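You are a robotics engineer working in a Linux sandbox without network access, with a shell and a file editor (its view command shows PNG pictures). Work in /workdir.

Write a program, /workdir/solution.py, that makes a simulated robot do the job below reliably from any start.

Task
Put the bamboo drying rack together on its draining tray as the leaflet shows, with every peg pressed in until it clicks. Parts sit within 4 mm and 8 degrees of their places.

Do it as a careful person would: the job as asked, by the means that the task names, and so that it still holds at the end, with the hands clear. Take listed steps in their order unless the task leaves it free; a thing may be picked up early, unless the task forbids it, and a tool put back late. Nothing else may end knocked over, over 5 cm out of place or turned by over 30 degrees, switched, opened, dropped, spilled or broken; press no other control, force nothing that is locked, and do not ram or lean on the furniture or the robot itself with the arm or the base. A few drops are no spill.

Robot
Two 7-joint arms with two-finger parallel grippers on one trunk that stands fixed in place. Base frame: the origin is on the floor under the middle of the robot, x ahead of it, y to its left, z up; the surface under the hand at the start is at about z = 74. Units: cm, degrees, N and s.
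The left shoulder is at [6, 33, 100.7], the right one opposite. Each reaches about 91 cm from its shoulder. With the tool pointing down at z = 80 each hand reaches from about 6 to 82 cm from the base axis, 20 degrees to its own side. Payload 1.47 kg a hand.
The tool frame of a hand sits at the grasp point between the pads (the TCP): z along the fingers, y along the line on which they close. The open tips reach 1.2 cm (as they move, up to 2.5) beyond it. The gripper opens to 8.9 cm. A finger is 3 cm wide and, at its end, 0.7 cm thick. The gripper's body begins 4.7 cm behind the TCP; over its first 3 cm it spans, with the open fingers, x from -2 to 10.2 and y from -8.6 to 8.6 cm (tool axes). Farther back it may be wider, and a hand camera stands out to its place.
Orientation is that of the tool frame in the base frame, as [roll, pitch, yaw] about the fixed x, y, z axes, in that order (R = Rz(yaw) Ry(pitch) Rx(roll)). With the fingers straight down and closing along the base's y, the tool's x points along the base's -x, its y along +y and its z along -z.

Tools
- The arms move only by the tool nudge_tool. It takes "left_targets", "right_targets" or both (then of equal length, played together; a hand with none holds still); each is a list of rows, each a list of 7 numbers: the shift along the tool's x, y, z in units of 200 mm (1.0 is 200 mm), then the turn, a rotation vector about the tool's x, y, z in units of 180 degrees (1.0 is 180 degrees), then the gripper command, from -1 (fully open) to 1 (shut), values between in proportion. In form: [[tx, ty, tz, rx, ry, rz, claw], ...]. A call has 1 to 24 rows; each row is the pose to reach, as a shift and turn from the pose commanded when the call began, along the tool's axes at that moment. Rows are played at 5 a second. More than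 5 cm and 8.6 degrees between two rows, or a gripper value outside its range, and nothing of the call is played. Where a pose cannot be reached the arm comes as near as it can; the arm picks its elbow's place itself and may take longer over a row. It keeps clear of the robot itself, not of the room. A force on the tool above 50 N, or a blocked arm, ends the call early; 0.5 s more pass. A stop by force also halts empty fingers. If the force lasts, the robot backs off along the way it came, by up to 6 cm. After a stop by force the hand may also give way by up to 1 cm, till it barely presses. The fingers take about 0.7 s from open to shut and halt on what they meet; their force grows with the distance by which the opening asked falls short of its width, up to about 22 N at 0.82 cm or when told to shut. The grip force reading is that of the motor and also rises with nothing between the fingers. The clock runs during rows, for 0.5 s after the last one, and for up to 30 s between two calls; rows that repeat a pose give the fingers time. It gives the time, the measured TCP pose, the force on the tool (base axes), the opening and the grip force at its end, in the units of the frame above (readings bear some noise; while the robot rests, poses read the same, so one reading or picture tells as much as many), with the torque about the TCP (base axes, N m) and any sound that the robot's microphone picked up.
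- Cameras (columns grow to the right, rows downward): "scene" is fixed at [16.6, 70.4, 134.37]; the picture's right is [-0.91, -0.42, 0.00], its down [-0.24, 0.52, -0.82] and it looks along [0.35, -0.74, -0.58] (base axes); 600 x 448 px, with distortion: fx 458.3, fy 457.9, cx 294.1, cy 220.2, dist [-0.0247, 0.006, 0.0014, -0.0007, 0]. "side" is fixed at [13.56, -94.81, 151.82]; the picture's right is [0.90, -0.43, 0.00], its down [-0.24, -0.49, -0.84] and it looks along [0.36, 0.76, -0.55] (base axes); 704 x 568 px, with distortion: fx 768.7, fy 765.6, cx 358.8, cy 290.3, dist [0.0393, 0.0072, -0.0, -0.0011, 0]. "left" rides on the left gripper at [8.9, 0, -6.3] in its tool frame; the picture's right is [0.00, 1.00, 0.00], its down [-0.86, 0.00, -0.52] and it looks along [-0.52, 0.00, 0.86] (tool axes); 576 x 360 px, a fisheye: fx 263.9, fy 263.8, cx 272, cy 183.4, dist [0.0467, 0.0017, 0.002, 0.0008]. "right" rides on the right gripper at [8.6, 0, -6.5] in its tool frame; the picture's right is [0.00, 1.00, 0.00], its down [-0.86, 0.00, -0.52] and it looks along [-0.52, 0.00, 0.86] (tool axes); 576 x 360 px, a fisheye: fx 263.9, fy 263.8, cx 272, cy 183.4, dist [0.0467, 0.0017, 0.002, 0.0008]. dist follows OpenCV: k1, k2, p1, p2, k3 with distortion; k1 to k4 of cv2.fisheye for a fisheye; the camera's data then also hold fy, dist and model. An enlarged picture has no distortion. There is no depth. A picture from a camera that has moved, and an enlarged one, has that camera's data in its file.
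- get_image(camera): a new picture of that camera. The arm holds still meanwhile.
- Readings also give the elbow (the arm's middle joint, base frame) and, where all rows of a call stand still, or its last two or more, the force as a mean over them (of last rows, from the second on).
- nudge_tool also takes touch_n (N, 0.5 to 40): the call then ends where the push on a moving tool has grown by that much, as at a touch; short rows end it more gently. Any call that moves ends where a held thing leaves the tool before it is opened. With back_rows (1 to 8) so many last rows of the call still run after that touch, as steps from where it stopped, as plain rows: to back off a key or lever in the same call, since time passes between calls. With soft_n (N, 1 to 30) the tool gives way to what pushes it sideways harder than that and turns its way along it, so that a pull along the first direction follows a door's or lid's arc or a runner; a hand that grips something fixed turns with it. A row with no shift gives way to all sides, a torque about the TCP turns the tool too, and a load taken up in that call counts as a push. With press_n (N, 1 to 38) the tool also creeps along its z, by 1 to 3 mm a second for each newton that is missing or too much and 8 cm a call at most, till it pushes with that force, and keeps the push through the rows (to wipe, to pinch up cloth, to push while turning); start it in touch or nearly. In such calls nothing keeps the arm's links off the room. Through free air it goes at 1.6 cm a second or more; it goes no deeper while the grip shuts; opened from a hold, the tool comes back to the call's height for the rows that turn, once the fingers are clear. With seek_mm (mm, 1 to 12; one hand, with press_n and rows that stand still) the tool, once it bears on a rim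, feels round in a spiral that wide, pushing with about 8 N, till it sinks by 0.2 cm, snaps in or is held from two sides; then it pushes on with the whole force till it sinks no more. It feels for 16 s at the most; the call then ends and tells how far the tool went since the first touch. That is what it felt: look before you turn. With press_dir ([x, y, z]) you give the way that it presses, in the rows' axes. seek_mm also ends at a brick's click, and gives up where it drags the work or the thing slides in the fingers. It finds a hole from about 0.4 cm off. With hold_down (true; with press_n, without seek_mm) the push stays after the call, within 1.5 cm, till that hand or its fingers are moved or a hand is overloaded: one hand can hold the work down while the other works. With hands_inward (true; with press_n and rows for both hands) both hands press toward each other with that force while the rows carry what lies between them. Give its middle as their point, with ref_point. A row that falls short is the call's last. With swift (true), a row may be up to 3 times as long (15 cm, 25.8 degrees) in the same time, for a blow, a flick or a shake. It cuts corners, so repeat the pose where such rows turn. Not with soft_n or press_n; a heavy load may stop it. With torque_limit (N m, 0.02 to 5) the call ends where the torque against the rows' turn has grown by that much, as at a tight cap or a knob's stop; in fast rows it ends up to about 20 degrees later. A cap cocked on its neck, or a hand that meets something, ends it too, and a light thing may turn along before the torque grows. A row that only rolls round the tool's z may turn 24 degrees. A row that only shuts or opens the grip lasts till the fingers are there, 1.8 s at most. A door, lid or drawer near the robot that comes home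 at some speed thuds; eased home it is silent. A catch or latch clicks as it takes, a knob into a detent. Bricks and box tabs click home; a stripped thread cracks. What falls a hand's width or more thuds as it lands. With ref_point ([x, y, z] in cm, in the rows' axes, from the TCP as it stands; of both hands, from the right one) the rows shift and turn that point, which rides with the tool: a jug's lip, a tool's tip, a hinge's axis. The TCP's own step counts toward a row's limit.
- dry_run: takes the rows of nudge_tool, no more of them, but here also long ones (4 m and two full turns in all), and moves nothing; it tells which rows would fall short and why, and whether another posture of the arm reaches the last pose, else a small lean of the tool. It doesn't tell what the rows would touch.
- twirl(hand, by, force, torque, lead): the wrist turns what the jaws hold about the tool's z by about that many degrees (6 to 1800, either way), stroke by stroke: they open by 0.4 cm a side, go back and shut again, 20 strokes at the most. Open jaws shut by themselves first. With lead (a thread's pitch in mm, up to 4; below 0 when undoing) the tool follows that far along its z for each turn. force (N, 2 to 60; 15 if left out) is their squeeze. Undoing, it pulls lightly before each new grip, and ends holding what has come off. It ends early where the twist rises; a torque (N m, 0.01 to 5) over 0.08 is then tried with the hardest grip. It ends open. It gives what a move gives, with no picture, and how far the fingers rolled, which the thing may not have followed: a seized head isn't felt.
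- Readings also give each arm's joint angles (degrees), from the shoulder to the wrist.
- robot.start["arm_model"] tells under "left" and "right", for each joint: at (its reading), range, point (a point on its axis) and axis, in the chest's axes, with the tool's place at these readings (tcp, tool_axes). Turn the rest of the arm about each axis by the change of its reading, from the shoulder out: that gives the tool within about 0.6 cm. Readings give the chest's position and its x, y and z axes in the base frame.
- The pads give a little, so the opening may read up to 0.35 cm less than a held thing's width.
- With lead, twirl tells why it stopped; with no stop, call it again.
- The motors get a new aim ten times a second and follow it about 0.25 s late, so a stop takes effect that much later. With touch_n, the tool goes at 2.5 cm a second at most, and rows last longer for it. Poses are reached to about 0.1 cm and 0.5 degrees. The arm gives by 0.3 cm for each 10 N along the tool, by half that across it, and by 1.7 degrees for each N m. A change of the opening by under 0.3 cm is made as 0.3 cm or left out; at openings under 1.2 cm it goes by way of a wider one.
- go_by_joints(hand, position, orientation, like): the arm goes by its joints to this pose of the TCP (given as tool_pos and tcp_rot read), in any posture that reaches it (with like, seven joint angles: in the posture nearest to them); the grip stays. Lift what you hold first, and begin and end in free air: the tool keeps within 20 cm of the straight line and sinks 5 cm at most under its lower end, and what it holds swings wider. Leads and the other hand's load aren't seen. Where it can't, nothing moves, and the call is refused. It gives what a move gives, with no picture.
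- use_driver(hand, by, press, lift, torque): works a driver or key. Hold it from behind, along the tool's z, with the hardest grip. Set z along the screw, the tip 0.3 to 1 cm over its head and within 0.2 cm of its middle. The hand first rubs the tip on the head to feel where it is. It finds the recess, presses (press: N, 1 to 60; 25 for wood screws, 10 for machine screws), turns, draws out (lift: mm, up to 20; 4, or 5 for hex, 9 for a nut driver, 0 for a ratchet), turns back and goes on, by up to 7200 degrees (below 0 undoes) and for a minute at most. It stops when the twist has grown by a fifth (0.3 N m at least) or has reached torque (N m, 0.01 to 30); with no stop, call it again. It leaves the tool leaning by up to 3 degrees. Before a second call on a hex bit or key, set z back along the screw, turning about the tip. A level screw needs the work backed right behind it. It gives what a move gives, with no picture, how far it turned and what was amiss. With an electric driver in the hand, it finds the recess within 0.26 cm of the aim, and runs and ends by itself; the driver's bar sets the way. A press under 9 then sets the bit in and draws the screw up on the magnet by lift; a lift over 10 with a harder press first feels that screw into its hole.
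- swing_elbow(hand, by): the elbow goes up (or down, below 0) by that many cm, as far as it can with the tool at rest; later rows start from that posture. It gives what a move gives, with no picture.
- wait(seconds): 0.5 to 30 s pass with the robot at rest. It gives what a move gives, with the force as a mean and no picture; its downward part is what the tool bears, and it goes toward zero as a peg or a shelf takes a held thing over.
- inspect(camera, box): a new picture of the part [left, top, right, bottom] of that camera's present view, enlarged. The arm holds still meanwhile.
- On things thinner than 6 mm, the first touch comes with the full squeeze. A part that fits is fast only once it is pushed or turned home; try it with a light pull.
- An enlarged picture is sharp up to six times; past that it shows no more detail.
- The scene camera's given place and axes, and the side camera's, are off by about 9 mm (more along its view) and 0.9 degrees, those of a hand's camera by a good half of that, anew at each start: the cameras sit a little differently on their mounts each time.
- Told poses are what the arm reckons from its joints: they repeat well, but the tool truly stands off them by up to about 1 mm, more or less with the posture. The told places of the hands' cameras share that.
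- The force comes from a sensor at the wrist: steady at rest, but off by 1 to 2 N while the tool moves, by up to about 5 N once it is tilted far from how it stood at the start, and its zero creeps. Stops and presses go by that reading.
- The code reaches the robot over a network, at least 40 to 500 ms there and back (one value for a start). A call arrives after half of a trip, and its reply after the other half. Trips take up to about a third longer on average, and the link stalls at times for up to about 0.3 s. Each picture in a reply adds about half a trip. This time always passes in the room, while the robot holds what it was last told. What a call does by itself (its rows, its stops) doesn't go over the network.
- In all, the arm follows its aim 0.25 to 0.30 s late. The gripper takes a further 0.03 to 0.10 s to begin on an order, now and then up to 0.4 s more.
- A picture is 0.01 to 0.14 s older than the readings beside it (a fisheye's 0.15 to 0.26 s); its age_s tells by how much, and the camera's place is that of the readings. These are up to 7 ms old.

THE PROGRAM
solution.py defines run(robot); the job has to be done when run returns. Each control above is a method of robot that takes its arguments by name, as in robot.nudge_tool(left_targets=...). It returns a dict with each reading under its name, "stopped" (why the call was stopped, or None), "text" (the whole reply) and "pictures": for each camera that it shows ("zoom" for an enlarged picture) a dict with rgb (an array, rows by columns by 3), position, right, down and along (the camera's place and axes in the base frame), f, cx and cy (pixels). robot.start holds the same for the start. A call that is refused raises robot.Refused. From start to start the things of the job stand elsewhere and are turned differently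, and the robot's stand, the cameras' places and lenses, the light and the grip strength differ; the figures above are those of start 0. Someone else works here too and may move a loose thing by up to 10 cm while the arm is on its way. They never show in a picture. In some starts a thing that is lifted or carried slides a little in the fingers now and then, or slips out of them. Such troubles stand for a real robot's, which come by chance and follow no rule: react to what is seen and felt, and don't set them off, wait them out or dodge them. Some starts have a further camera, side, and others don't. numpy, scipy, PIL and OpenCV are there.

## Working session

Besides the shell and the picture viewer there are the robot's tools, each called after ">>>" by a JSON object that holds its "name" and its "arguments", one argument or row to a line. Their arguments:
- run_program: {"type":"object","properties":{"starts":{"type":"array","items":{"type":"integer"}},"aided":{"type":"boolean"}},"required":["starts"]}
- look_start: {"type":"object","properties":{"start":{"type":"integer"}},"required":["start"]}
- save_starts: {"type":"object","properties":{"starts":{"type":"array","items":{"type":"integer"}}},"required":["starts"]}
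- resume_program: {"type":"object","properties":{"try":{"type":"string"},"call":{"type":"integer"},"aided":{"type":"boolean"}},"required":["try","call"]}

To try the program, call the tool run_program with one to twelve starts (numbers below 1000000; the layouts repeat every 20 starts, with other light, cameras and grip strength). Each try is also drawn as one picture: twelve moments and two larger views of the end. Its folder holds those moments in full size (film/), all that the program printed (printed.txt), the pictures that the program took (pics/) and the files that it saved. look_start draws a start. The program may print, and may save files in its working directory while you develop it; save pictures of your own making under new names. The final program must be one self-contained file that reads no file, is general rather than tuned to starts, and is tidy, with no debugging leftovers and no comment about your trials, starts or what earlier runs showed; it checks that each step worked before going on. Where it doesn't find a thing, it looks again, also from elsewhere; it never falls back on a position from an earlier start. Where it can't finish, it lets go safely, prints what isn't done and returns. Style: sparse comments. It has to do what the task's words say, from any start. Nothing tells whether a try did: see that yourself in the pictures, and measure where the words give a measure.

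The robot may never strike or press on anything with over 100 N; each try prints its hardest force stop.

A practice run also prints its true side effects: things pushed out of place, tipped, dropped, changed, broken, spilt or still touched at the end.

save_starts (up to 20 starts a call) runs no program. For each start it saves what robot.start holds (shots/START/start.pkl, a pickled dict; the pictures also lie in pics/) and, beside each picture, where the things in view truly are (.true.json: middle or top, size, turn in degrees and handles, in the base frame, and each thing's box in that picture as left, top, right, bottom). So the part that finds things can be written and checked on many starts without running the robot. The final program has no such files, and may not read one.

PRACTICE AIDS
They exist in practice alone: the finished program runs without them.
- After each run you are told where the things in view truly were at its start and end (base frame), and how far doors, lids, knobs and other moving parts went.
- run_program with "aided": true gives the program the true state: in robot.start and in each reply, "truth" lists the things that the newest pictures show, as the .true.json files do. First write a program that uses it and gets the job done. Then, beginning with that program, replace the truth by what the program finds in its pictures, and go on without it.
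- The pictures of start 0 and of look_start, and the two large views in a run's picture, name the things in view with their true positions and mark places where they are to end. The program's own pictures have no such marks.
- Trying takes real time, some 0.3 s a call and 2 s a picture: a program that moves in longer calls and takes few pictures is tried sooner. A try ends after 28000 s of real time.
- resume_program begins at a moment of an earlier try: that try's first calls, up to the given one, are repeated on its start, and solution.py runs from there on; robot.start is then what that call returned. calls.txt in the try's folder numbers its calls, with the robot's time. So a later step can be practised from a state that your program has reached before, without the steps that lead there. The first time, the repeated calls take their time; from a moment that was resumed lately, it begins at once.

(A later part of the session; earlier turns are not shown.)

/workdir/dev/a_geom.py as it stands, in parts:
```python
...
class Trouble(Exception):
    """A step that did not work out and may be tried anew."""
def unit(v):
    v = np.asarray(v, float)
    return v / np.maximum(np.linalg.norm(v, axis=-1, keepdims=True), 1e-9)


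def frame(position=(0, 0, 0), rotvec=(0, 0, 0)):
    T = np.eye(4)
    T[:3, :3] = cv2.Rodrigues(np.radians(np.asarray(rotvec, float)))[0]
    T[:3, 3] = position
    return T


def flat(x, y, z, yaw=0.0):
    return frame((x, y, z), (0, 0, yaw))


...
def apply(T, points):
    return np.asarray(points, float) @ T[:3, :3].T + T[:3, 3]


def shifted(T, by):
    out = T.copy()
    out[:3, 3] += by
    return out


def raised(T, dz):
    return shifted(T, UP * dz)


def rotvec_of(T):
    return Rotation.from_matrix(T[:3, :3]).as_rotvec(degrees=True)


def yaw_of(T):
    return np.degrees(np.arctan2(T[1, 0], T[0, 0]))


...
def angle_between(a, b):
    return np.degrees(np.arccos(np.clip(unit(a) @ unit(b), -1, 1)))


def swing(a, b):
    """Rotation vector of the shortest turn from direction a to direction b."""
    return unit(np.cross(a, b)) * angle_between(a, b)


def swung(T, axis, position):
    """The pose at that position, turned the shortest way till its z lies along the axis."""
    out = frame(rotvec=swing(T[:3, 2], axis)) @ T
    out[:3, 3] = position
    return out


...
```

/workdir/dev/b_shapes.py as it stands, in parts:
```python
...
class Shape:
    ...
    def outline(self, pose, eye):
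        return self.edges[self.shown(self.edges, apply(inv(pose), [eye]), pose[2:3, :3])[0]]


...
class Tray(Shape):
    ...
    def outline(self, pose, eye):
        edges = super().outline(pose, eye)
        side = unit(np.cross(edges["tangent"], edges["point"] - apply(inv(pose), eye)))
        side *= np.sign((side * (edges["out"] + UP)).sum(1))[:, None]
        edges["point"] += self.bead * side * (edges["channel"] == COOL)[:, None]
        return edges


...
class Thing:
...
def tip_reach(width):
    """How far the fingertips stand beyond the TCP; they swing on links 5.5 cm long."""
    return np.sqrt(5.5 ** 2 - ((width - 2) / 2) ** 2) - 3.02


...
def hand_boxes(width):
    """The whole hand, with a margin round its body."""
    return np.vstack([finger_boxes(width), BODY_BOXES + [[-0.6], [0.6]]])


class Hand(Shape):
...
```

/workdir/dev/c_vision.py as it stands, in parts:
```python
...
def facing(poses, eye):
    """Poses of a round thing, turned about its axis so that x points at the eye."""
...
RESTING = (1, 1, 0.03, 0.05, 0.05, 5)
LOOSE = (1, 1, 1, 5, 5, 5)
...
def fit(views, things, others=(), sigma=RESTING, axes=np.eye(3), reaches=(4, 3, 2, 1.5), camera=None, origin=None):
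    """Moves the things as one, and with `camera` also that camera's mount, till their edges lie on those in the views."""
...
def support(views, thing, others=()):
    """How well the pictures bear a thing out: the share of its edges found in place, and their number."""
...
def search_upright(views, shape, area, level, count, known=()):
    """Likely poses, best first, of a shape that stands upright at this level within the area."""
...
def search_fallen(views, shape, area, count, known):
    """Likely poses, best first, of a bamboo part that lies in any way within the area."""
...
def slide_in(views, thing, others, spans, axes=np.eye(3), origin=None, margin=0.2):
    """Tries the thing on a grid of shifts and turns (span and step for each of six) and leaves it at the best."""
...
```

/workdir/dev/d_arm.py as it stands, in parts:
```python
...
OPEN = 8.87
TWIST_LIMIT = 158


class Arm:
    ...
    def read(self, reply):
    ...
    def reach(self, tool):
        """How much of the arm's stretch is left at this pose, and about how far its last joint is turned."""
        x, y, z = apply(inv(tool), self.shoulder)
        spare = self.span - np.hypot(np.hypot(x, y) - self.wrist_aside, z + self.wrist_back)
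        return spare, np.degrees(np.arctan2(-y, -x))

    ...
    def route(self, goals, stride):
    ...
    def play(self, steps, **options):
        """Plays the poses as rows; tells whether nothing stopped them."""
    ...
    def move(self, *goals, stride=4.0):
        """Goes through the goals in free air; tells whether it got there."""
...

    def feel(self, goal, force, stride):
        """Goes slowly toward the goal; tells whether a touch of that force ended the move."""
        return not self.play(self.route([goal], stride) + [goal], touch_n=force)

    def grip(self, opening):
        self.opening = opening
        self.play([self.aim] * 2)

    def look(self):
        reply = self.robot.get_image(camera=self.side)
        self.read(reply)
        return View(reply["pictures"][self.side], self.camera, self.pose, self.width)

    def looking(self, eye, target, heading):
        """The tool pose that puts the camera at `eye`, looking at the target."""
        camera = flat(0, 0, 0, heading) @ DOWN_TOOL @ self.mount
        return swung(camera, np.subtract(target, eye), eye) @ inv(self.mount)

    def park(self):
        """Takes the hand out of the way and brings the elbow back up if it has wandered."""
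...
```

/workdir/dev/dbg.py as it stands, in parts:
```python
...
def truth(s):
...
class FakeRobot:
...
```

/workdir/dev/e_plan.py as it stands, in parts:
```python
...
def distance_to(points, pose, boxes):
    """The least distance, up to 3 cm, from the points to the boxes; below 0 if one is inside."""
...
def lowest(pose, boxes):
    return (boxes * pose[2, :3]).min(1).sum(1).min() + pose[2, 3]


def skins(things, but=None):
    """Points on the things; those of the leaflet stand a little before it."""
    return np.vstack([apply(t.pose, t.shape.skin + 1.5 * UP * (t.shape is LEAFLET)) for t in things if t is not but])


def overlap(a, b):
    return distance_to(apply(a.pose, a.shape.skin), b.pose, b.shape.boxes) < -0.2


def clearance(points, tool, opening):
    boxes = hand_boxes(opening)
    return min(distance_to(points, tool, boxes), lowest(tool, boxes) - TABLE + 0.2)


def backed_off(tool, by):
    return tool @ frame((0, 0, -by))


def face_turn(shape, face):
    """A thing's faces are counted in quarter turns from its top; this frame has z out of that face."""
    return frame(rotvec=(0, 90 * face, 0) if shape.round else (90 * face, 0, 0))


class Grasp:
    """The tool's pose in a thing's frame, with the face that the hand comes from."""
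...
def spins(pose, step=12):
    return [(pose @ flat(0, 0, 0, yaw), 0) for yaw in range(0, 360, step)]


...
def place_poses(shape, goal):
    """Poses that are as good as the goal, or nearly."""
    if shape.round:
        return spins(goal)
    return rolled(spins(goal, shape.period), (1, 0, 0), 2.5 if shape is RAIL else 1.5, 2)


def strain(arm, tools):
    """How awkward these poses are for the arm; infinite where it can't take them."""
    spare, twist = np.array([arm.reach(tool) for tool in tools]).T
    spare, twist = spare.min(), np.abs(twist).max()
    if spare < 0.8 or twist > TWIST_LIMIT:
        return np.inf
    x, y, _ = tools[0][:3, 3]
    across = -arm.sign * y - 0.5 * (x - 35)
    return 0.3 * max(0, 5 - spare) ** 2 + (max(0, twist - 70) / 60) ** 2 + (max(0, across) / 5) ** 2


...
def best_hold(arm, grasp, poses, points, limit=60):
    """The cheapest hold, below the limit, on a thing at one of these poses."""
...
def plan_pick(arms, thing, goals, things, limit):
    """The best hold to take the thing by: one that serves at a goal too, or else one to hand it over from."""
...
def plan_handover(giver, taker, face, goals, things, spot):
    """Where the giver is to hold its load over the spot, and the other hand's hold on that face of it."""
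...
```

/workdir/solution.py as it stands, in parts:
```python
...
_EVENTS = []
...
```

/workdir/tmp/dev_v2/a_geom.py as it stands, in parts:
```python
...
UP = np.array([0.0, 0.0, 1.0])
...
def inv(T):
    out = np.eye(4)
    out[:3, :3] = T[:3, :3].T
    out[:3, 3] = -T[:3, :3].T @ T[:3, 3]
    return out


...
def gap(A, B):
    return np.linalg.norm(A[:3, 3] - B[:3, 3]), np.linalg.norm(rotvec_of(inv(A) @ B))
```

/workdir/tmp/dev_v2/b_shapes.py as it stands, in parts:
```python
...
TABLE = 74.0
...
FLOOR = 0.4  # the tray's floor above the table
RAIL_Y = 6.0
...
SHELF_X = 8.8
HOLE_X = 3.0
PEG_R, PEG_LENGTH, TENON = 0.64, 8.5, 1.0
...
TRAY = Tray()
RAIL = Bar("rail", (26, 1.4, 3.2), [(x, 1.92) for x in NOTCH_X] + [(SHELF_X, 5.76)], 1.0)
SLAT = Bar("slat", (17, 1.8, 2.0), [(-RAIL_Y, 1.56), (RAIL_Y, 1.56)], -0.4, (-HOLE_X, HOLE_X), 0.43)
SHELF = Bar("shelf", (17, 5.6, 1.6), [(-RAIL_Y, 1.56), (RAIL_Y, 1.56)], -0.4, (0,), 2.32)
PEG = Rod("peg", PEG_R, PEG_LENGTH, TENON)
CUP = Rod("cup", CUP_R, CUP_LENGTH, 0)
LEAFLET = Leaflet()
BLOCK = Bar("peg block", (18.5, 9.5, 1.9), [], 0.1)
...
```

```bash
cd /workdir && python - <<'E'
p='dev/e_plan.py'; s=open(p).read()
s=s.replace('''    if spare < 0.8 or twist > TWIST_LIMIT:
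        return np.inf
    x, y, _ = tools[0][:3, 3]
    across = -arm.sign * y - 0.5 * (x - 35)
    return 0.3 * max(0, 5 - spare) ** 2 + (max(0, twist - 70) / 60) ** 2 + (max(0, across) / 5) ** 2
''','''    if spare < 0.3 or twist > 164:
        return np.inf
    x, y, _ = tools[0][:3, 3]
    across = -arm.sign * y - 0.5 * (x - 35)
    excess = [(5 - spare) / 1.8, (1.2 - spare) * 5, (twist - 70) / 60, (twist - 152) / 3, across / 5]
    return np.sum(np.maximum(excess, 0) ** 2)
''')
s+='''

# ---------------------------------------------------------------- the scene

KIT = {RAIL: 2, SLAT: 4, SHELF: 1, PEG: 8, CUP: 1}
PEG_FOOT = TABLE + 0.9  # where the pegs stand in their block
NONE = (0, 1)  # no span to try along an axis
NEAR = 32  # how far from the camera things are followed


class Slot:
    """A place in the rack, in the tray's frame, with how deep the part goes in and the slots that it rests on."""

    def __init__(self, name, shape, pose, depth, bearers=()):
        self.name, self.shape, self.pose, self.depth, self.bearers = name, shape, pose, depth, bearers
        self.thing = None
        self.tries = 0


def leaflet_slots():
    """The slots in the order of the leaflet."""
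    rails = [Slot(f"{name} rail", RAIL, flat(0, y, FLOOR + 1.6), 1.15) for name, y in (("far", RAIL_Y), ("near", -RAIL_Y))]
    slats = [Slot(f"slat {i + 1}", SLAT, flat(x, 0, FLOOR + 2.8, 90), 1.4, rails) for i, x in enumerate(NOTCH_X)]
    shelf = Slot("cup shelf", SHELF, flat(SHELF_X, 0, FLOOR + 2.6, 90), 1.4, rails)
    pegs = [Slot(f"{name} peg of {slat.name}", PEG, flat(x, y, FLOOR + 3.8 - TENON + PEG.size[2] / 2), TENON, [slat])
            for slat, x in zip(slats, NOTCH_X) for name, y in (("far", HOLE_X), ("near", -HOLE_X))]
    cup = Slot("cup", CUP, flat(SHELF_X, 0, FLOOR + CUP.size[2] / 2), 3.4, [shelf])
    return rails + slats + [shelf] + pegs + [cup]


def levelled(pose, like):
    """The pose's place and heading on the table, with the height and tilt of the other pose."""
    out = frame(rotvec=UP * rotvec_of(pose @ inv(like))) @ like
    out[:3, 3] = *pose[:2, 3], like[2, 3]
    return out


def laid_flat(shape, pose):
    """The pose brought exactly to rest on the table, if it nearly is."""
    pose = facing(pose, pose[:3, 3] + 1e3 * UP) if shape.round else pose
    k = np.abs(pose[2, :3]).argmax()
    turn = swing(pose[:3, k] * np.sign(pose[2, k]), UP)
    z = TABLE + shape.size[k] / 2
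    if np.linalg.norm(turn) > 5 or abs(pose[2, 3] - z) > 0.3:
        return pose
    out = frame(rotvec=turn) @ pose
    out[:3, 3] = *pose[:2, 3], z
    return out


def turnabouts(thing):
    """The other ways in which a part could lie and have much the same outline."""
    shape = thing.shape
    if shape.round:
        return [thing.pose @ face_turn(shape, 2)] * bool(abs(thing.pose[2, 2]) < 0.95)
    poses = [pose @ face_turn(shape, face) for pose, _ in spins(thing.pose, shape.period if shape is not RAIL else 180)
             for face in range(4)]
    return [raised(pose, lowest(thing.pose, shape.boxes) - lowest(pose, shape.boxes)) for pose in poses[1:]]


class Scene:
    """What is known about the things on the table."""

    def __init__(self):
        self.tray = None
        self.obstacles = {}
        self.parts = []
        self.homes = []  # shapes and poses of the parts as they were first found
        self.leads = {}  # by shape: where a part went missing
        self.slots = leaflet_slots()

    def note(self, *args):
        pass

    @property
    def things(self):
        return [self.tray, *self.obstacles.values(), *self.parts]

    @property
    def seated(self):
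        return [slot.thing for slot in self.slots if slot.thing]

    @property
    def loose(self):
        return [thing for thing in self.parts if thing.offset is None and thing not in self.seated]

    def lacking(self, shape):
        return KIT[shape] - sum(thing.shape is shape for thing in self.parts)

    def lose(self, thing):
        self.note('lose', thing.shape.name, thing.place)
        self.parts.remove(thing)
        self.leads[thing.shape] = thing.place

    def trial(self, views, thing, pose, sigma, axes=np.eye(3), reaches=(5, 3, 2, 1.5)):
        """Fits the thing from this pose on: the pictures' support for it, and the pose."""
        trial, others = Thing(thing.shape, pose), [t for t in self.things if t is not thing]
        fit(views, [trial], others, sigma, axes, reaches)
        share, count = support(views, trial, others)
        return share * min(1, count / 25), trial.pose

    def slid(self, views, thing, spans, axes=np.eye(3), origin=None):
        trial = Thing(thing.shape, thing.pose)
        slide_in(views, trial, [t for t in self.things if t is not thing], spans, axes, origin)
        return trial.pose

    # -------- finding

    def right_way_up(self, views, thing, share):
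        """Turns the thing about if the pictures bear that out better."""
        trials = [self.trial(views, thing, pose, RESTING) for pose in turnabouts(thing)]
        best, pose = max(trials, key=lambda pair: pair[0], default=(0, None))
        self.note('turnabout', thing.shape.name, share, best)
        if best > share + 0.03:
            thing.pose = laid_flat(thing.shape, pose)

    def adopt(self, views, shape, poses, sigma, least):
        """Adds the best of these poses that the pictures bear out, as long as such parts are lacking."""
        trials = [Thing(shape, pose) for pose in poses]
        while self.lacking(shape):
            shares = {}
            for trial in trials:
                share, pose = self.trial(views, trial, trial.pose, sigma, reaches=(5, 3, 2, 1.5))
                trial.pose = levelled(pose, trial.pose) if sigma is RESTING else laid_flat(shape, pose)
                if share > least and not any(overlap(trial, other) for other in self.parts):
                    shares[trial] = share
            if not shares:
                return
            best = max(shares, key=shares.get)
            self.right_way_up(views, best, shares[best])
            self.parts.append(best)
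            trials.remove(best)
            self.note('found', shape.name, best.pose, shares[best])

    def find_upright(self, views, shape, area):
        poses = search_upright(views, shape, area, PEG_FOOT if shape is PEG else TABLE, 2 * self.lacking(shape) + 4,
                               self.things)
        self.adopt(views, shape, poses, RESTING, 0.6 if shape.round else 0.78)

    def find_fallen(self, views, shape, area):
        self.adopt(views, shape, search_fallen(views, shape, area, 8, self.things), LOOSE, 0.68)

    def find_tray(self, views, area):
        """Looks for the tray, with whatever sits in it; tells whether it was found."""
        for pose in search_upright(views, TRAY, area, TABLE, 3):
            tray = Thing(TRAY, flat(*pose[:3, 3], yaw_of(pose) % 180 - 180))
            rack = [tray] + [Thing(slot.shape, tray.pose @ slot.pose) for slot in self.slots if slot.thing]
            fit(views, rack, sigma=(1, 1, 1, 2, 2, 5), reaches=(8, 6, 4, 3, 2))
            share, count = support(views, tray, rack)
            self.note('tray', tray.pose, share, count)
            if share > 0.75 and count > 80:
                self.tray = Thing(TRAY, flat(*tray.place[:2], TABLE, yaw_of(tray.pose)))
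                self.anchor()
                return True
        return False

    def find_leaflet(self, views):
        x, y, _ = self.tray.place
        leaflet = Thing(LEAFLET, flat(x + 21, y + 3, TABLE + 0.55, -90) @ frame(rotvec=(60, 0, 0)))
        slide_in(views, leaflet, [], [(9, 0.6), (18, 2), NONE, NONE, NONE, (12, 2)], margin=0.7)
        fit(views, [leaflet], reaches=(8, 6, 4, 3, 2))
        self.obstacles[LEAFLET] = leaflet

    def locate_block(self):
        """The block lies under the pegs, in two rows of four."""
        spots = np.array([t.place[:2] for t in self.loose if t.shape is PEG and t.pose[2, 2] > 0.95])
        if len(spots) == KIT[PEG]:
            x, y = np.linalg.svd(spots - spots.mean(0))[2][0]
            self.obstacles[BLOCK] = Thing(BLOCK, flat(*spots.mean(0), TABLE, np.degrees(np.arctan2(y, x))))

    # -------- following

    def anchor(self):
        self.tray.pose = flat(*self.tray.place[:2], TABLE, yaw_of(self.tray.pose))
        for slot in self.slots:
            if slot.thing:
                slot.thing.pose = self.tray.pose @ slot.pose

    def track_rack(self, views):
        """Fits the tray and all that sits in it as one; tells whether it is still there."""
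        self.anchor()
        rack, before = [self.tray, *self.seated], self.tray.pose
        if sum(support(views, thing, self.things)[1] for thing in rack) < 80:
            return True
        fit(views, rack, self.things, (0.2, 0.2, 0.03, 0.05, 0.05, 0.3), reaches=(8, 5, 3, 2, 1.5))
        shares, counts = np.array([support(views, thing, self.things) for thing in rack]).T
        self.note('observe', Thing(TRAY, before), self.tray, shares @ counts / counts.sum(), int(counts.sum()))
        if shares @ counts > 0.5 * counts.sum():
            return True
        self.tray.pose = before
        self.anchor()
        return False

    def track(self, views, thing):
        """Fits a loose part; gives the pictures' support for it, or None if they don't show enough of it."""
        if support(views, thing, self.things)[1] < 25:
            return None
        sigma = (0.3, 0.3, 0.03, 0.05, 0.05, 1.5)
        share, pose = self.trial(views, thing, thing.pose, sigma)
        if share < 0.75:
            spans = [(1.2, 0.15), (1.2, 0.15), NONE, NONE, NONE, (4, 1)]
            other, second = self.trial(views, thing, self.slid(views, thing, spans), sigma)
            if other > share + 0.1:
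                share, pose = other, second
        self.note('observe', thing, Thing(thing.shape, pose), share, support(views, thing, self.things)[1])
        if share < (0.35 if thing.shape.round else 0.55):
            self.lose(thing)
        else:
            thing.pose = levelled(pose, thing.pose)
        return share

    def track_load(self, view, arm):
        """Finds how the part lies in the fingers; gives the picture's support for that."""
        thing, axes = arm.load, arm.pose[:3, :3]
        share, pose = self.trial([view], thing, thing.pose, (0.08, 0.08, 0.01, 0.2, 0.3, 0.2), axes)
        self.note('held', thing, Thing(thing.shape, pose), share, axes)
        if share < 0.85:
            across, pitch = (NONE, NONE) if thing.shape.round else ((1.5, 0.15), (20, 2))
            start = self.slid([view], thing, [across, NONE, (1.5, 0.1), NONE, pitch, NONE], axes, apply(arm.pose, UP))
            sigma = (0.08, 0.08, 0.3, 0.2, 0.3, 0.2) if thing.shape.round else (0.3, 0.08, 0.3, 0.2, 3, 0.2)
            other, second = self.trial([view], thing, start, sigma, axes)
            self.note('held', thing, Thing(thing.shape, second), other, axes, 'loose')
            if other > max(0.65, share + 0.12):
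                share, pose = other, second
        thing.pose, thing.offset = pose, inv(arm.pose) @ pose
        return share

    def goal(self, slot, view=None):
        """Where the slot's part is to go; a hole is taken from its bearer as this view shows it."""
        pose = self.tray.pose @ slot.pose
        if view and slot.shape.round:
            bearer = slot.bearers[0].thing
            share, seen = self.trial([view], bearer, bearer.pose, (0.1, 0.1, 0.01, 0.02, 0.02, 0.4))
            self.note('observe', bearer, Thing(bearer.shape, seen), share, 0)
            if share > 0.6:
                pose = seen @ inv(bearer.pose) @ pose
        return flat(*pose[:2, 3], TABLE + slot.pose[2, 3], yaw_of(pose))

    def verify(self, views, slot, thing):
        """Puts the part down as seated in the slot if the pictures show that; else it stays loose."""
        place = thing.pose = self.tray.pose @ slot.pose
        axes, sigma = place[:3, :3], (0.2, 0.2, 0.3, 0.3, 1, 0.5)
        share, pose = self.trial(views, thing, place, sigma, axes)
        if share < 0.85:
            spans = [(0.6, 0.2), (0.6, 0.2), (1.4, 0.2), NONE, NONE if thing.shape.round else (7, 1), NONE]
            other, second = self.trial(views, thing, self.slid(views, thing, spans, axes), sigma, axes)
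            if other > share + 0.08:
                share, pose = other, second
        bearings = np.array([(-1, 0, 0), (1, 0, 0)]) * 0.35 * thing.shape.size
        off = apply(pose, bearings) - apply(place, bearings)
        self.note('verify', slot.name, share, off.ravel())
        if share < (0.35 if thing.shape.round else 0.55):
            self.lose(thing)
        elif off[:, 2].max() > 0.25 or np.abs(off[:, :2]).max() > 0.4:
            thing.pose = pose
        else:
            slot.thing = thing
'''
open(p,'w').write(s)
p='dev/d_arm.py'; s=open(p).read()
s=s.replace("TWIST_LIMIT = 158\n","")
s=s.replace('''    def feel(self, goal, force, stride):
        """Goes slowly toward the goal; tells whether a touch of that force ended the move."""
        return not self.play(self.route([goal], stride) + [goal], touch_n=force)
''','''    def feel(self, *goals, force, stride):
        """Goes slowly through the goals; tells whether a touch of that force ended the move."""
        return not self.play(self.route(goals, stride) + [goals[-1]], touch_n=force)
''')
open(p,'w').write(s)
E
cat > dev/f_job.py <<'E'


# ---------------------------------------------------------------- the job

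def around(place, reach):
    return [(c - reach, c + reach) for c in place[:2]]


class Job:
    def __init__(self, robot):
        self.robot = robot
        self.arms = [Arm(robot, "left"), Arm(robot, "right")]
        self.scene = Scene()
        self.busy = None

    def use(self, arm):
        if self.busy not in (None, arm):
            self.busy.park()
        self.busy = arm

    def other(self, arm):
        return self.arms[arm is self.arms[0]]

    def check_load(self, arm):
        if arm.load and arm.width < 0.6:
            self.scene.lose(arm.load)
            arm.load = None
            raise Trouble("the part slipped out")

    def travel(self, arm, goal):
        """Goes to the goal, only as high as is needed to clear everything on the way."""
        load = arm.load
        points = skins(self.scene.things, load)
        boxes = hand_boxes(arm.width if load else arm.opening)
        level = max(arm.aim[2, 3], goal[2, 3], 0 if load else TABLE + 15)
        for z in np.arange(level, level + 20, 1.5):
            goals = [raised(arm.aim, z - arm.aim[2, 3]), raised(goal, z - goal[2, 3]), goal]
            steps = [step for step in arm.route(goals[:2], 2.0) if step[2, 3] > z - 0.01]
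            if all(distance_to(points, step, boxes) > 1.2
                   and not (load and distance_to(points, step @ load.offset, load.shape.boxes) < 1.2) for step in steps):
                break
        goals = [g for g, before in zip(goals, [arm.aim] + goals) if max(gap(g, before)) > 0.01] or [goal]
        arrived = arm.move(*goals, stride=2.5 if load else 4.0)
        self.check_load(arm)
        if not arrived:
            raise Trouble("the arm did not get there")

    # -------- looking

    def look_from(self, arm, eye, target, heading):
        self.use(arm)
        arm.move(arm.looking(eye, target, heading))
        return arm.look()

    def first_sight(self, arm):
        """A view that shows the tray, before it is known how this hand's camera sits on its mount."""
        for x, y, heading in ((46, 14, 25), (54, 4, 60), (50, -4, 25), (52, 22, 90)):
            arm.camera.gains = None
            view = self.look_from(arm, (x, y * arm.sign, TABLE + 35), (x + 10, (y - 4) * arm.sign, TABLE),
                                  heading * arm.sign)
            if self.scene.find_tray([view], ((40, 86), (-24, 24))):
                return view
        raise Trouble("the tray is not to be seen")

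    def calibrate(self, arm):
        """Looks at the tray from all sides and learns from it how the camera sits on the hand."""
        views = [self.first_sight(arm)]
        tray = self.scene.tray
        for eye, target, heading in (((-4, 3, 34), (-4, 15, 0), 95), ((2, 10, 32), (-2, 10, 0), 165),
                                     ((-6, 29, 32), (-4, 11, 0), 255)):
            fit(views, [tray], camera=arm.camera, reaches=(12, 9, 6, 4, 3, 2))
            eye, target = tray.place + np.array([eye, target]) * (1, arm.sign, 1)
            views.append(self.look_from(arm, eye, target, heading * arm.sign))
        fit(views, [tray], camera=arm.camera, reaches=(12, 9, 6, 4, 3, 2, 1.5, 1.5))
        return views

    def survey(self):
        scene = self.scene
        for arm in self.arms:
            arm.park()
        right, left = (self.calibrate(arm) for arm in self.arms[::-1])
        scene.find_leaflet(left + right)
        x, y, _ = scene.tray.place
        sides = [(left, ((x - 30, x + 26), (y - 20, y + 42))), (right, ((x - 30, x + 26), (y - 42, y + 20)))]
        for shape in (PEG, CUP, SHELF, RAIL, SLAT):
            for views, area in sides[::-1] if shape.round else sides:
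                if scene.lacking(shape):
                    scene.find_upright(views, shape, area)
            if scene.lacking(shape):
                scene.leads[shape] = scene.tray.place
        scene.homes = [Thing(thing.shape, thing.pose) for thing in scene.parts]
        scene.locate_block()

    def observe(self, arm, earlier=()):
        """Takes a picture and brings the things near the hand up to date."""
        scene, view = self.scene, arm.look()
        self.check_load(arm)
        views = [*earlier, view]
        if np.linalg.norm(scene.tray.place - view.eye) < NEAR and not scene.track_rack(views):
            scene.leads[TRAY] = scene.tray.place
        view.shares = {thing: scene.track(views, thing) for thing in scene.loose
                       if np.linalg.norm(thing.place - view.eye) < NEAR}
        if arm.load:
            view.shares[arm.load] = scene.track_load(view, arm)
        return view

    def views_of(self, target):
        """Gives a growing list of views of the target from several sides, all by one hand."""
        target = np.array([*target[:2], TABLE])
        arm = min(self.arms, key=lambda a: np.linalg.norm(a.shoulder - target) - 6 * (a is self.busy))
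        points, views = skins(self.scene.things), []
        back = unit((arm.shoulder - target) * (1, 1, 0))
        for heading in np.degrees(np.arctan2(back[1], back[0])) + np.array([0, 110, -110, 55, -55]):
            side = flat(0, 0, 0, heading)[:3, 0]
            tools = [arm.looking(target + 25 * UP - 7 * side + pull * back, target + 7 * side, heading)
                     for pull in range(0, 25, 5)]
            tools = [tool for tool in tools if strain(arm, [tool]) < 5 and clearance(points, tool, OPEN) > 2.5]
            if tools and len(views) < 4:
                self.use(arm)
                arm.opening = OPEN
                with contextlib.suppress(Trouble):
                    self.travel(arm, tools[0])
                views.append(self.observe(arm, views))
                if len(views) > 1:
                    yield views

    def seek(self, shape, target):
        """Looks for what is lacking of this shape near the target; tells whether all of it was found."""
        scene, area = self.scene, around(target, 17)
        for views in self.views_of(target):
            if shape is TRAY:
                if scene.track_rack(views) or scene.find_tray(views, area):
                    return True
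                continue
            scene.find_upright(views, shape, area)
            if scene.lacking(shape) and shape.bamboo:
                scene.find_fallen(views, shape, area)
            if not scene.lacking(shape):
                return True
        return False

    def recover(self):
        """Looks for the things that are not where they were: there first, then all over the table."""
        scene = self.scene
        for _ in range(len(KIT) + 1):
            if not scene.leads:
                break
            shape = TRAY if TRAY in scene.leads else next(iter(scene.leads))
            elsewhere = [scene.tray.place + (x, y, 0) for x in (-12, 10) for y in (-26, 0, 26)]
            lead = scene.leads[shape]
            targets = [lead] + sorted(elsewhere, key=lambda place: np.linalg.norm(place - lead))
            if not any(self.seek(shape, target) for target in targets) and shape is TRAY:
                raise Trouble("the tray is not to be seen")
            scene.leads.pop(shape)
        scene.locate_block()

    # -------- taking and leaving

    def take(self, thing, hold):
        """Closes the hand on the part, after a near look at it."""
        scene, arm, before = self.scene, hold.arm, thing.pose
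        arm.opening = OPEN
        self.travel(arm, backed_off(hold.tool, 8))
        view = self.observe(arm)
        if thing.offset is not None:
            share, thing.pose = scene.trial([view], thing, before, (0.3, 0.3, 0.3, 1, 1, 1), reaches=(12, 8, 5, 3, 2, 1.5))
            scene.note('observe', Thing(thing.shape, before), thing, share, 0)
        elif view.shares.get(thing) and thing in scene.parts:
            scene.right_way_up([view], thing, view.shares[thing])
        distance, angle = gap(thing.pose, before)
        if thing not in scene.parts or distance > 1 or angle > 8:
            raise Trouble("the part is not where it was")
        tool = thing.pose @ inv(before) @ hold.tool
        arm.opening = hold.opening
        if arm.feel(backed_off(tool, 4), tool, force=6, stride=0.5) and gap(arm.pose, tool)[0] > 0.3:
            raise Trouble("the fingers met something")
        arm.grip(0)
        if abs(arm.width - hold.grasp.width) > 0.4:
            arm.grip(hold.opening)
            raise Trouble("the fingers did not close on the part")
        # The pads centre the part and square it; along them it stays where it was.
        offset = inv(hold.grasp.tool)
        offset[[0, 2], 3] = apply(inv(arm.pose), thing.place)[[0, 2]]
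        return offset

    def pick(self, thing, hold):
        arm = hold.arm
        self.use(arm)
        thing.failures[arm] += 3
        thing.offset, arm.load = self.take(thing, hold), thing
        self.origin = thing.pose
        if self.observe(arm).shares[thing] < 0.3:
            self.release(arm, hold.opening)
            self.scene.lose(thing)
            raise Trouble("the part is not in the fingers as it should be")
        thing.failures[arm] -= 3

    def release(self, arm, opening, back=8):
        thing, arm.load = arm.load, None
        arm.grip(opening)
        arm.move(backed_off(arm.aim, 4), stride=2)
        arm.opening = OPEN
        arm.move(backed_off(arm.aim, back - 4), stride=1.5)
        thing.offset = None

    def hand_over(self, giver, face, goals):
        """Passes the part to the other hand, which takes it from that face."""
        scene, taker, thing = self.scene, self.other(giver), giver.load
        x, y, _ = scene.tray.place
        plan = plan_handover(giver, taker, face, goals, scene.things, (x - 16, y / 2))
        if plan is None:
            raise Trouble("the part can't be handed over")
        tool, hold = plan
        variant = inv(tool @ thing.offset) @ hold.pose
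        self.travel(giver, tool)
        self.observe(giver)
        thing.pose = hold.pose = thing.pose @ variant
        scene.obstacles[Hand] = Thing(Hand(giver.width), giver.pose)
        try:
            offset = self.take(thing, hold)
        except Trouble:
            taker.grip(hold.opening)
            taker.move(backed_off(taker.aim, 8))
            taker.park()
            raise
        finally:
            del scene.obstacles[Hand]
        self.release(giver, giver.width + 2)
        giver.park()
        thing.offset, taker.load, self.busy = offset, thing, taker
        self.observe(taker)
        return taker

    def hold_at(self, arm, poses):
        """The best way for the loaded hand to bring its part to one of these poses."""
        grasp = Grasp(inv(arm.load.offset), 0, arm.width + 0.1)
        return best_hold(arm, grasp, poses, skins(self.scene.things, arm.load))

    def set_down(self, arm):
        """Puts the part where one like it lay, or else lowers it where it is."""
        scene, thing = self.scene, arm.load
        spots = [Thing(thing.shape, self.origin)] + [home for home in scene.homes if home.shape is thing.shape]
        free = [spot.pose for spot in spots if not any(overlap(spot, t) for t in scene.things if t is not thing)]
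        hold = self.hold_at(arm, [variant for pose in free for variant in place_poses(thing.shape, pose)])
        tool = raised(arm.aim, TABLE - lowest(thing.pose, thing.shape.boxes))
        if hold:
            self.travel(arm, raised(hold.tool, 2.5))
            tool = hold.tool
        arm.feel(raised(tool, -0.3), force=4, stride=0.3)
        self.check_load(arm)
        self.release(arm, hold.opening if hold else arm.width + 1)
        thing.pose = laid_flat(thing.shape, thing.pose)
        self.observe(arm)

    # -------- seating

    def seat_bar(self, arm, tool, depth):
        """Lowers a bar into its place, rubbing it to and fro where it lands on an edge."""
        axis, last, part = 0, np.inf, tool @ arm.load.offset
        for span in (0.25, 0.25, 0.3, 0.4, 0.4, None):
            touched = arm.feel(raised(tool, -0.4), force=5, stride=0.15)
            self.check_load(arm)
            short = arm.pose[2, 3] - tool[2, 3]
            self.scene.note('short', short, touched)
            if short < 0.12 or short > depth + 0.5 or span is None:
                return touched and short < 0.12
            axis, last = int(short > 0.6) if short < last - 0.15 else 1 - axis, short
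            sweep = span * np.sin(np.linspace(0, 2 * np.pi, 15))
            arm.play([shifted(tool, step * part[:3, axis] + (short - 0.3) * UP) for step in sweep], touch_n=15)

    def find_hole(self, arm, tool, depth):
        """Lowers a peg or the cup, feeling round for the hole if it lands on the rim; tells whether it is in."""
        arm.feel(raised(tool, -0.4), force=4, stride=0.12 * (1 + depth))
        self.check_load(arm)
        self.scene.note('short', arm.pose[2, 3] - tool[2, 3])
        if arm.pose[2, 3] - tool[2, 3] > depth - 0.2:
            arm.play([arm.aim] * 4, press_n=9, seek_mm=4, press_dir=(-arm.aim[2, :3]).tolist())
            self.check_load(arm)
            self.scene.note('short', arm.pose[2, 3] - tool[2, 3], arm.pose[:2, 3] - tool[:2, 3])
        return arm.pose[2, 3] - tool[2, 3] < depth - 0.2

    def press(self, arm, travel):
        """Presses down till the peg clicks."""
        for _ in range(round(travel / 0.6)):
            if arm.clicked or arm.force[2] > 28:
                break
            arm.play([raised(arm.aim, -dz) for dz in (0.2, 0.4, 0.6, 0.6)])
        self.scene.note('pressed', arm.clicked, arm.force)
        arm.move(arm.pose)

    def seat(self, arm, tool, slot):
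        if not slot.shape.round:
            return self.seat_bar(arm, tool, slot.depth)
        arm.clicked = False
        inside = self.find_hole(arm, tool, slot.depth)
        if slot.shape is PEG:
            self.press(arm, 3.0 if inside else 1.8)
            return inside or arm.clicked
        if inside and arm.pose[2, 3] - tool[2, 3] > 0.15:
            arm.feel(raised(shifted(arm.aim, (tool[2, 3] - arm.aim[2, 3]) * UP), -0.4), force=5, stride=0.3)
        return arm.pose[2, 3] - tool[2, 3] < 0.3

    def press_top(self, arm, tool, peg):
        """Presses a peg that stands in its hole home with the shut fingertips."""
        tool = backed_off(swung(tool, tool[:3, 2], apply(peg.pose, UP * PEG.size[2] / 2)), tip_reach(0))
        arm.opening = 0
        self.travel(arm, raised(tool, 2.5))
        arm.grip(0)
        arm.feel(raised(tool, -0.5), force=5, stride=0.25)
        self.press(arm, 3.0)
        arm.move(raised(arm.aim, 2))
        arm.opening = OPEN
        arm.move(backed_off(arm.aim, 3), stride=1)

    def place(self, arm, slot):
        scene, thing = self.scene, arm.load
        hover = slot.depth + (7 if thing.shape is RAIL else 1.8)
        for _ in range(4):
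            goal = scene.goal(slot)
            hold = self.hold_at(arm, place_poses(thing.shape, goal))
            if hold is None:
                raise Trouble("this hand can't bring the part to its place")
            self.travel(arm, raised(hold.tool, hover))
            view = self.observe(arm)
            if TRAY in scene.leads:
                raise Trouble("the tray is not where it was")
            tool = scene.goal(slot, view) @ inv(goal) @ hold.pose @ inv(thing.offset)
            distance, angle = gap(tool, hold.tool)
            if distance > 1 or angle > 4:
                continue
            arm.move(raised(tool, slot.depth + 0.4), stride=2)
            if self.seat(arm, tool, slot):
                break
            arm.move(raised(arm.pose, slot.depth + 1), stride=1)
        else:
            raise Trouble("the part does not go in")
        self.release(arm, hold.opening, 12 if thing.shape is RAIL else 8)
        if thing.shape is PEG and not arm.clicked:
            self.press_top(arm, tool, thing)
        view = arm.look()
        scene.track_rack([view])
        scene.verify([view], slot, thing)
        if not slot.thing:
            raise Trouble("the part does not sit right")

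    def choose(self, slot, goals):
        """The part that is best taken for the slot, and the hold on it; one that lies in the slot comes first."""
        scene, best = self.scene, None
        parts = [thing for thing in scene.loose if thing.shape is slot.shape]
        blocking = [thing for thing in parts if overlap(thing, Thing(slot.shape, goals[0][0]))]
        for thing in sorted(blocking or parts, key=lambda thing: -thing.pose[2, 2]):
            hold = plan_pick(self.arms, thing, goals, scene.things, best[1].cost if best else 60)
            best = (thing, hold) if hold else best
        if best is None:
            if scene.lacking(slot.shape):
                scene.leads[slot.shape] = scene.tray.place
            raise Trouble("no part for it can be reached")
        return best

    def fill(self, slot):
        self.recover()
        goals = place_poses(slot.shape, self.scene.goal(slot))
        thing, hold = self.choose(slot, goals)
        self.pick(thing, hold)
        arm = hold.arm
        for face in {0: (), 1: (0,), 2: (1, 0), 3: (0,)}[hold.grasp.face]:
            arm = self.hand_over(arm, face, goals)
        self.place(arm, slot)

    def withdraw(self):
        """After a step that failed: the hand is emptied and drawn back."""
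        arm = self.busy
        for _ in range(2):
            with contextlib.suppress(Trouble):
                if arm.load:
                    self.set_down(arm)
        if arm.load:
            self.release(arm, arm.width + 1)
        height = arm.aim[2, 3] - TABLE
        if height < 14:
            arm.move(backed_off(arm.aim, min(6, 14 - height)), stride=2)

    def assemble(self):
        while True:
            ready = [slot for slot in self.scene.slots
                     if not slot.thing and slot.tries < 7 and all(bearer.thing for bearer in slot.bearers)]
            if not ready:
                return
            ready[0].tries += 1
            try:
                self.fill(ready[0])
            except Trouble:
                self.withdraw()


def run(robot):
    job = Job(robot)
    try:
        job.survey()
        job.assemble()
    except (Trouble, robot.Refused) as trouble:
        print("Stopped:", trouble)
    job.use(None)
    undone = [slot.name for slot in job.scene.slots if not slot.thing]
    print("Not done: " + ", ".join(undone) if undone else "The rack is assembled.")
E
cat > dev/z_debug.py <<'E'


# ======== development logging (not part of the final program)
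import pickle, time, traceback
_LOG = []; _LOOKS = []; _JOB = [None]; _TRUTH = [None]; _EVENTS = []
def _r(v, n=2): return np.round(np.asarray(v, float), n).tolist()
def _e(T): return _r(np.r_[T[:3, 3], rotvec_of(T)])
def say(*a): _LOG.append(' '.join(map(str, a)))
class _Robot:
    def __init__(self, robot): self.r = robot; self.start = robot.start; self.Refused = robot.Refused; self.n = 0
    def __getattr__(self, name):
        f = getattr(self.r, name)
        def call(**kw):
            try: reply = f(**kw)
            except self.Refused as e: say('REFUSED', name, e); raise
            self.n += 1
            side = 'left' if 'left_targets' in kw or kw.get('hand') == 'left' else 'right'
            if name == 'get_image':
                _TRUTH[0] = reply.get('truth')
                if reply.get('heard'): say('  HEARD', reply['heard'])
            else:
                o = {k: v for k, v in kw.items() if not k.endswith('targets') and k not in ('press_dir', 'like', 'position', 'orientation')}
                keep = [l for l in reply['text'].split('\n') if not l.startswith(('left_', 'right_', 'time', 'chest', 'truth')) and 'joints allow' not in l]
                say(f"  #{self.n} t{reply['time']:.0f} {side[0]} {len(kw.get(side+'_targets', []))}r {o or ''} p{reply[side+'_tool_pos']} F{reply[side+'_ft_force']} w{reply[side+'_width']} g{reply[side+'_grip_force']:.0f} J{_r(reply[side+'_joint angles'],0)}", ' | '.join(keep)[:300])
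            return reply
        return call
_NAMES = {RAIL: 'notched rail', SLAT: 'drilled slat', SHELF: 'cup shelf', CUP: 'chopstick cup', PEG: 'bamboo peg'}
def _true(thing):
    T = _TRUTH[0]
    if not T: return ''
    T = T['things'] if isinstance(T, dict) else T
    c = [t for t in T if t.get('name') == _NAMES.get(thing.shape) and 'centre' in t]
    if not c: return ''
    t = min(c, key=lambda t: np.linalg.norm(np.array(t['centre']) - thing.place))
    return f"TRUE-est{_r(np.array(t['centre']) - thing.place)} tilt{t.get('tilt')}"
_look = Arm.look
def _look2(self):
    v = _look(self); s = _JOB[0].scene
    _LOOKS.append(dict(side=self.side, pic=dict(v.lens), tool=v.tool, width=self.width, error=self.camera.error.copy(), gains=self.camera.gains, n=self.robot.n, truth=_TRUTH[0],
                       things=[(t.shape.name, t.pose.copy(), t in s.seated) for t in s.things if t is not None and t.shape.name != 'hand']))
    say(f'  #{self.robot.n} look {len(_LOOKS)-1}', 'miss', _r(self.pose[:3, 3] - self.aim[:3, 3]))
    return v
Arm.look = _look2
def _note(self, kind, *a):
    if kind in ('observe', 'held'):
        old, new, share, extra = a[:4]
        axes = extra if kind == 'held' else np.eye(3)
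        say(f'   {kind} {old.shape.name} at {_r(new.place)} d{_r(np.r_[(new.place-old.place)@axes, rotvec_of(new.pose@inv(old.pose))@axes])} s{share:.2f}' + (f'/{extra}' if kind == 'observe' else ''), *a[4:], _true(new))
    else: say('  ', kind, *[_e(x) if isinstance(x, np.ndarray) and x.shape == (4, 4) else _r(x) if isinstance(x, (float, np.floating, np.ndarray)) else x for x in a])
Scene.note = _note
def _wrap(name, before=None, after=None):
    f = getattr(Job, name)
    def g(self, *a, **k):
        if before: say(before(self, *a, **k))
        try: out = f(self, *a, **k)
        except Trouble as t:
            if not hasattr(t, 'said'): t.said = 1; say(f'TROUBLE in {name}: {t}'); _EVENTS.append(f'#{self.robot.n} {_SLOT[0]}: {str(t)[4:]}')
            raise
        if after: say(after(self, out))
        return out
    setattr(Job, name, g)
_SLOT = ['']
def _plan(thing, h):
    return f" plan {h.arm.side} {thing.shape.name} {_r(thing.place,1)} face{h.grasp.face} c{h.cost:.1f} tips{_r(apply(h.grasp.tool,(0,0,2.4)),1)} (%.1f %d ln%d) o{h.opening:.1f}" % (*h.arm.reach(h.tool), angle_between(h.tool[:3, 2], -UP))
def _fill(j, s): _SLOT[0] = s.name; return f'== {s.name}'
_wrap('fill', _fill)
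_wrap('take', lambda j, t, h: _plan(t, h)); _wrap('place'); _wrap('travel'); _wrap('choose'); _wrap('pick'); _wrap('hand_over', lambda j, *a: ' HANDOVER'); _wrap('set_down', lambda j, *a: ' SET DOWN'); _wrap('press_top', lambda j, *a: ' PRESS TOP')
_wrap('seek', lambda j, s, t: f' SEEK {s.name} {_r(t,1)}')
_wrap('survey', None, lambda j, o: 'SURVEY ' + '; '.join(f'{t.shape.name} {_r(t.place[:2])} {yaw_of(t.pose):.0f}' for t in j.scene.things) + ' cams ' + str([(_e(a.camera.error), _r(a.camera.gains)) for a in j.arms]))
_init = Job.__init__
def _init2(self, robot): _JOB[0] = self; _init(self, robot)
Job.__init__ = _init2
_run = run
def run(robot):
    t0 = time.time()
    try: _run(_Robot(robot))
    except Exception: say(traceback.format_exc()); print(traceback.format_exc()[-400:])
    open('log.txt', 'w').write('\n'.join(_LOG) + '\n')
    for l in _LOOKS: l['pic']['rgb'] = cv2.imencode('.png', np.asarray(l['pic']['rgb']))[1]
    pickle.dump(_LOOKS, open('looks.pkl', 'wb'))
    print(f'real {time.time()-t0:.0f}s', '; '.join(_EVENTS)[:600])
E
./build.sh dev/z_debug.py; export OMP_NUM_THREADS=1; cat > tmp/t24.py <<'E'
exec(open('/workdir/dev/dbg.py').read())
trays=pickle.load(open('/workdir/tmp/trays.pkl','rb'))
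print(trays)
E
python tmp/t24.py | head -c 1500; grep -h SURVEY runs/010*/log.txt | cut -c1-75
```

```text
{0: (60, 1.2), 1: (55, 1.2), 2: (60, 6.2), 3: (60, 1.2), 4: (70, 6.2), 5: (60, 6.2), 6: (60, 1.2), 7: (55, 1.2), 8: (70, 1.2), 9: (65, -3.8), 10: (65, 1.2), 11: (70, 6.2), 12: (65, 6.2), 13: (65, 1.2), 14: (55, 6.2), 15: (55, 6.2), 16: (55, 6.2), 17: (55, -8.8), 18: (70, -8.8), 19: (55, -3.8)}
SURVEY tray [60.13, 1.19] -90; leaflet [83.33, 3.54] -91; peg block [57.0, 
SURVEY tray [55.17, 1.23] -90; leaflet [75.97, -4.66] -85; peg block [54.72
SURVEY tray [60.04, 6.11] -90; leaflet [78.56, 2.37] -104; peg block [47.12
SURVEY tray [69.97, 6.08] -90; leaflet [90.96, -0.28] -83; peg block [63.95
SURVEY tray [65.11, -3.56] -90; leaflet [77.25, -3.83] -89; peg block [53.1
SURVEY tray [55.04, 6.25] -90; leaflet [73.03, 1.34] -94; peg block [40.39,
```

```bash
cd /workdir && export OMP_NUM_THREADS=1; cat > tmp/t24.py <<'E'
exec(open('/workdir/dev/dbg.py').read())
trays=pickle.load(open('/workdir/tmp/trays.pkl','rb'))
def mkjob(k):
    job=Job(FakeRobot(k)); sc=job.scene
    sc.tray=Thing(TRAY,flat(*trays[k],74,-90)); sc.parts=truth(k); sc.locate_block()
    return job
if __name__=='__main__':
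  for k in map(int,sys.argv[1:]):
    job=mkjob(k); sc=job.scene; out=[]; t0=time.time()
    n={s.name:sum(t.shape is s for t in sc.parts) for s in KIT}
    for slot in sc.slots:
        goals=place_poses(slot.shape,sc.goal(slot))
        try: thing,h=job.choose(slot,goals)
        except Trouble: out.append(slot.shape.name[:2]+':NONE'); continue
        out.append(f'{slot.shape.name[:2]}{h.arm.side[0]}{h.cost:.0f}'); slot.thing=thing; sc.anchor()
    print(k,'' if sum(n.values())==16 else n,' '.join(out),'%.0fs'%(time.time()-t0),flush=True)
E
(python tmp/t24.py 0 1 2 3 4 5 6 7 8 9 > tmp/o1.txt 2>&1 &  python tmp/t24.py 10 11 12 13 14 15 16 17 18 19 > tmp/o2.txt 2>&1; wait); cat tmp/o1.txt tmp/o2.txt
```

```text
0  ral0 rar0 sll0 sll0 sll0 sll0 shl1 per1 per0 per0 per0 per0 per0 per0 per0 cur1 2s
1  rar0 rar0 sll0 sll0 sll1 sll0 shl1 per0 per0 per0 per0 per0 per0 per0 per0 cur0 3s
2  ral0 rar0 sll0 sll0 sll0 sll0 shl0 per1 pel2 per1 per0 per0 per0 per0 per0 cur0 3s
3  ral0 rar0 sll0 sll0 sll0 sll0 shl1 per1 per0 per0 per0 per0 per0 per0 per0 cur0 2s
4  ral6 ral0 sll0 sll0 sll0 sll0 shl6 pel1 pel1 pel2 per1 per2 per1 per1 per0 cur2 7s
5  ral0 ral0 sll0 sll0 sll0 sll0 shl0 per1 pel1 per1 per0 per0 per0 per0 per0 cur0 4s
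6  ral1 ral1 sll0 sll0 sll0 sll0 shl1 per1 per0 per0 per0 per0 per0 per0 per0 cur0 2s
7  ral0 rar0 sll0 sll0 sll0 sll0 shl0 per0 per0 per0 per0 per0 per0 per0 per0 cur0 2s
8  ral8 ral1 sll0 sll0 sll0 sll1 shl10 per3 per1 per2 per1 per1 per0 per1 per0 cur2 9s
9  rar1 rar0 sll0 sll0 sll0 sll0 shl1 per1 per0 per0 per0 per0 per0 per0 per0 cur0 2s
10  ral1 rar0 sll0 sll0 sll0 sll5 shl1 per2 per1 per1 per0 per1 per0 per0 per0 cur0 3s
11  ral6 ral0 sll0 sll0 sll0 sll0 sh:NONE pel1 pel1 pel2 per1 per2 per1 per1 per0 cur1 9s
12  ral5 ral1 sll0 sll0 sll0 sll0 shl16 per2 per1 per2 per1 per1 per0 per1 per0 cur0 16s
13  ral1 ral2 sll0 sll0 sll0 sll8 shl1 per2 per1 per1 per0 per1 per0 per0 per0 cur0 8s
14  ral0 ral0 sll0 sll0 sll0 sll0 shl0 per2 per3 per0 per1 per0 per0 per0 per0 cur0 4s
15  ral0 rar1 sll0 sll0 sll4 sll0 shl1 per2 pel3 per0 per1 per0 per0 per0 per0 cur0 8s
16  ral0 ral1 sll0 sll0 sll0 sll0 shl0 per2 per3 per0 per1 per0 per0 per0 per0 cur0 3s
17  rar0 rar1 sll0 sll0 sll0 sll0 shl3 per0 per0 per0 per0 per0 per0 per0 per0 cur0 2s
18  rar5 rar0 sll0 sll1 sll1 sll2 shl5 per1 per0 per1 per0 per1 per0 per0 per0 cur0 8s
19  rar0 rar1 sll0 sll0 sll0 sll0 shl1 per0 per0 per0 per0 per0 per0 per0 per0 cur0 2s
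```

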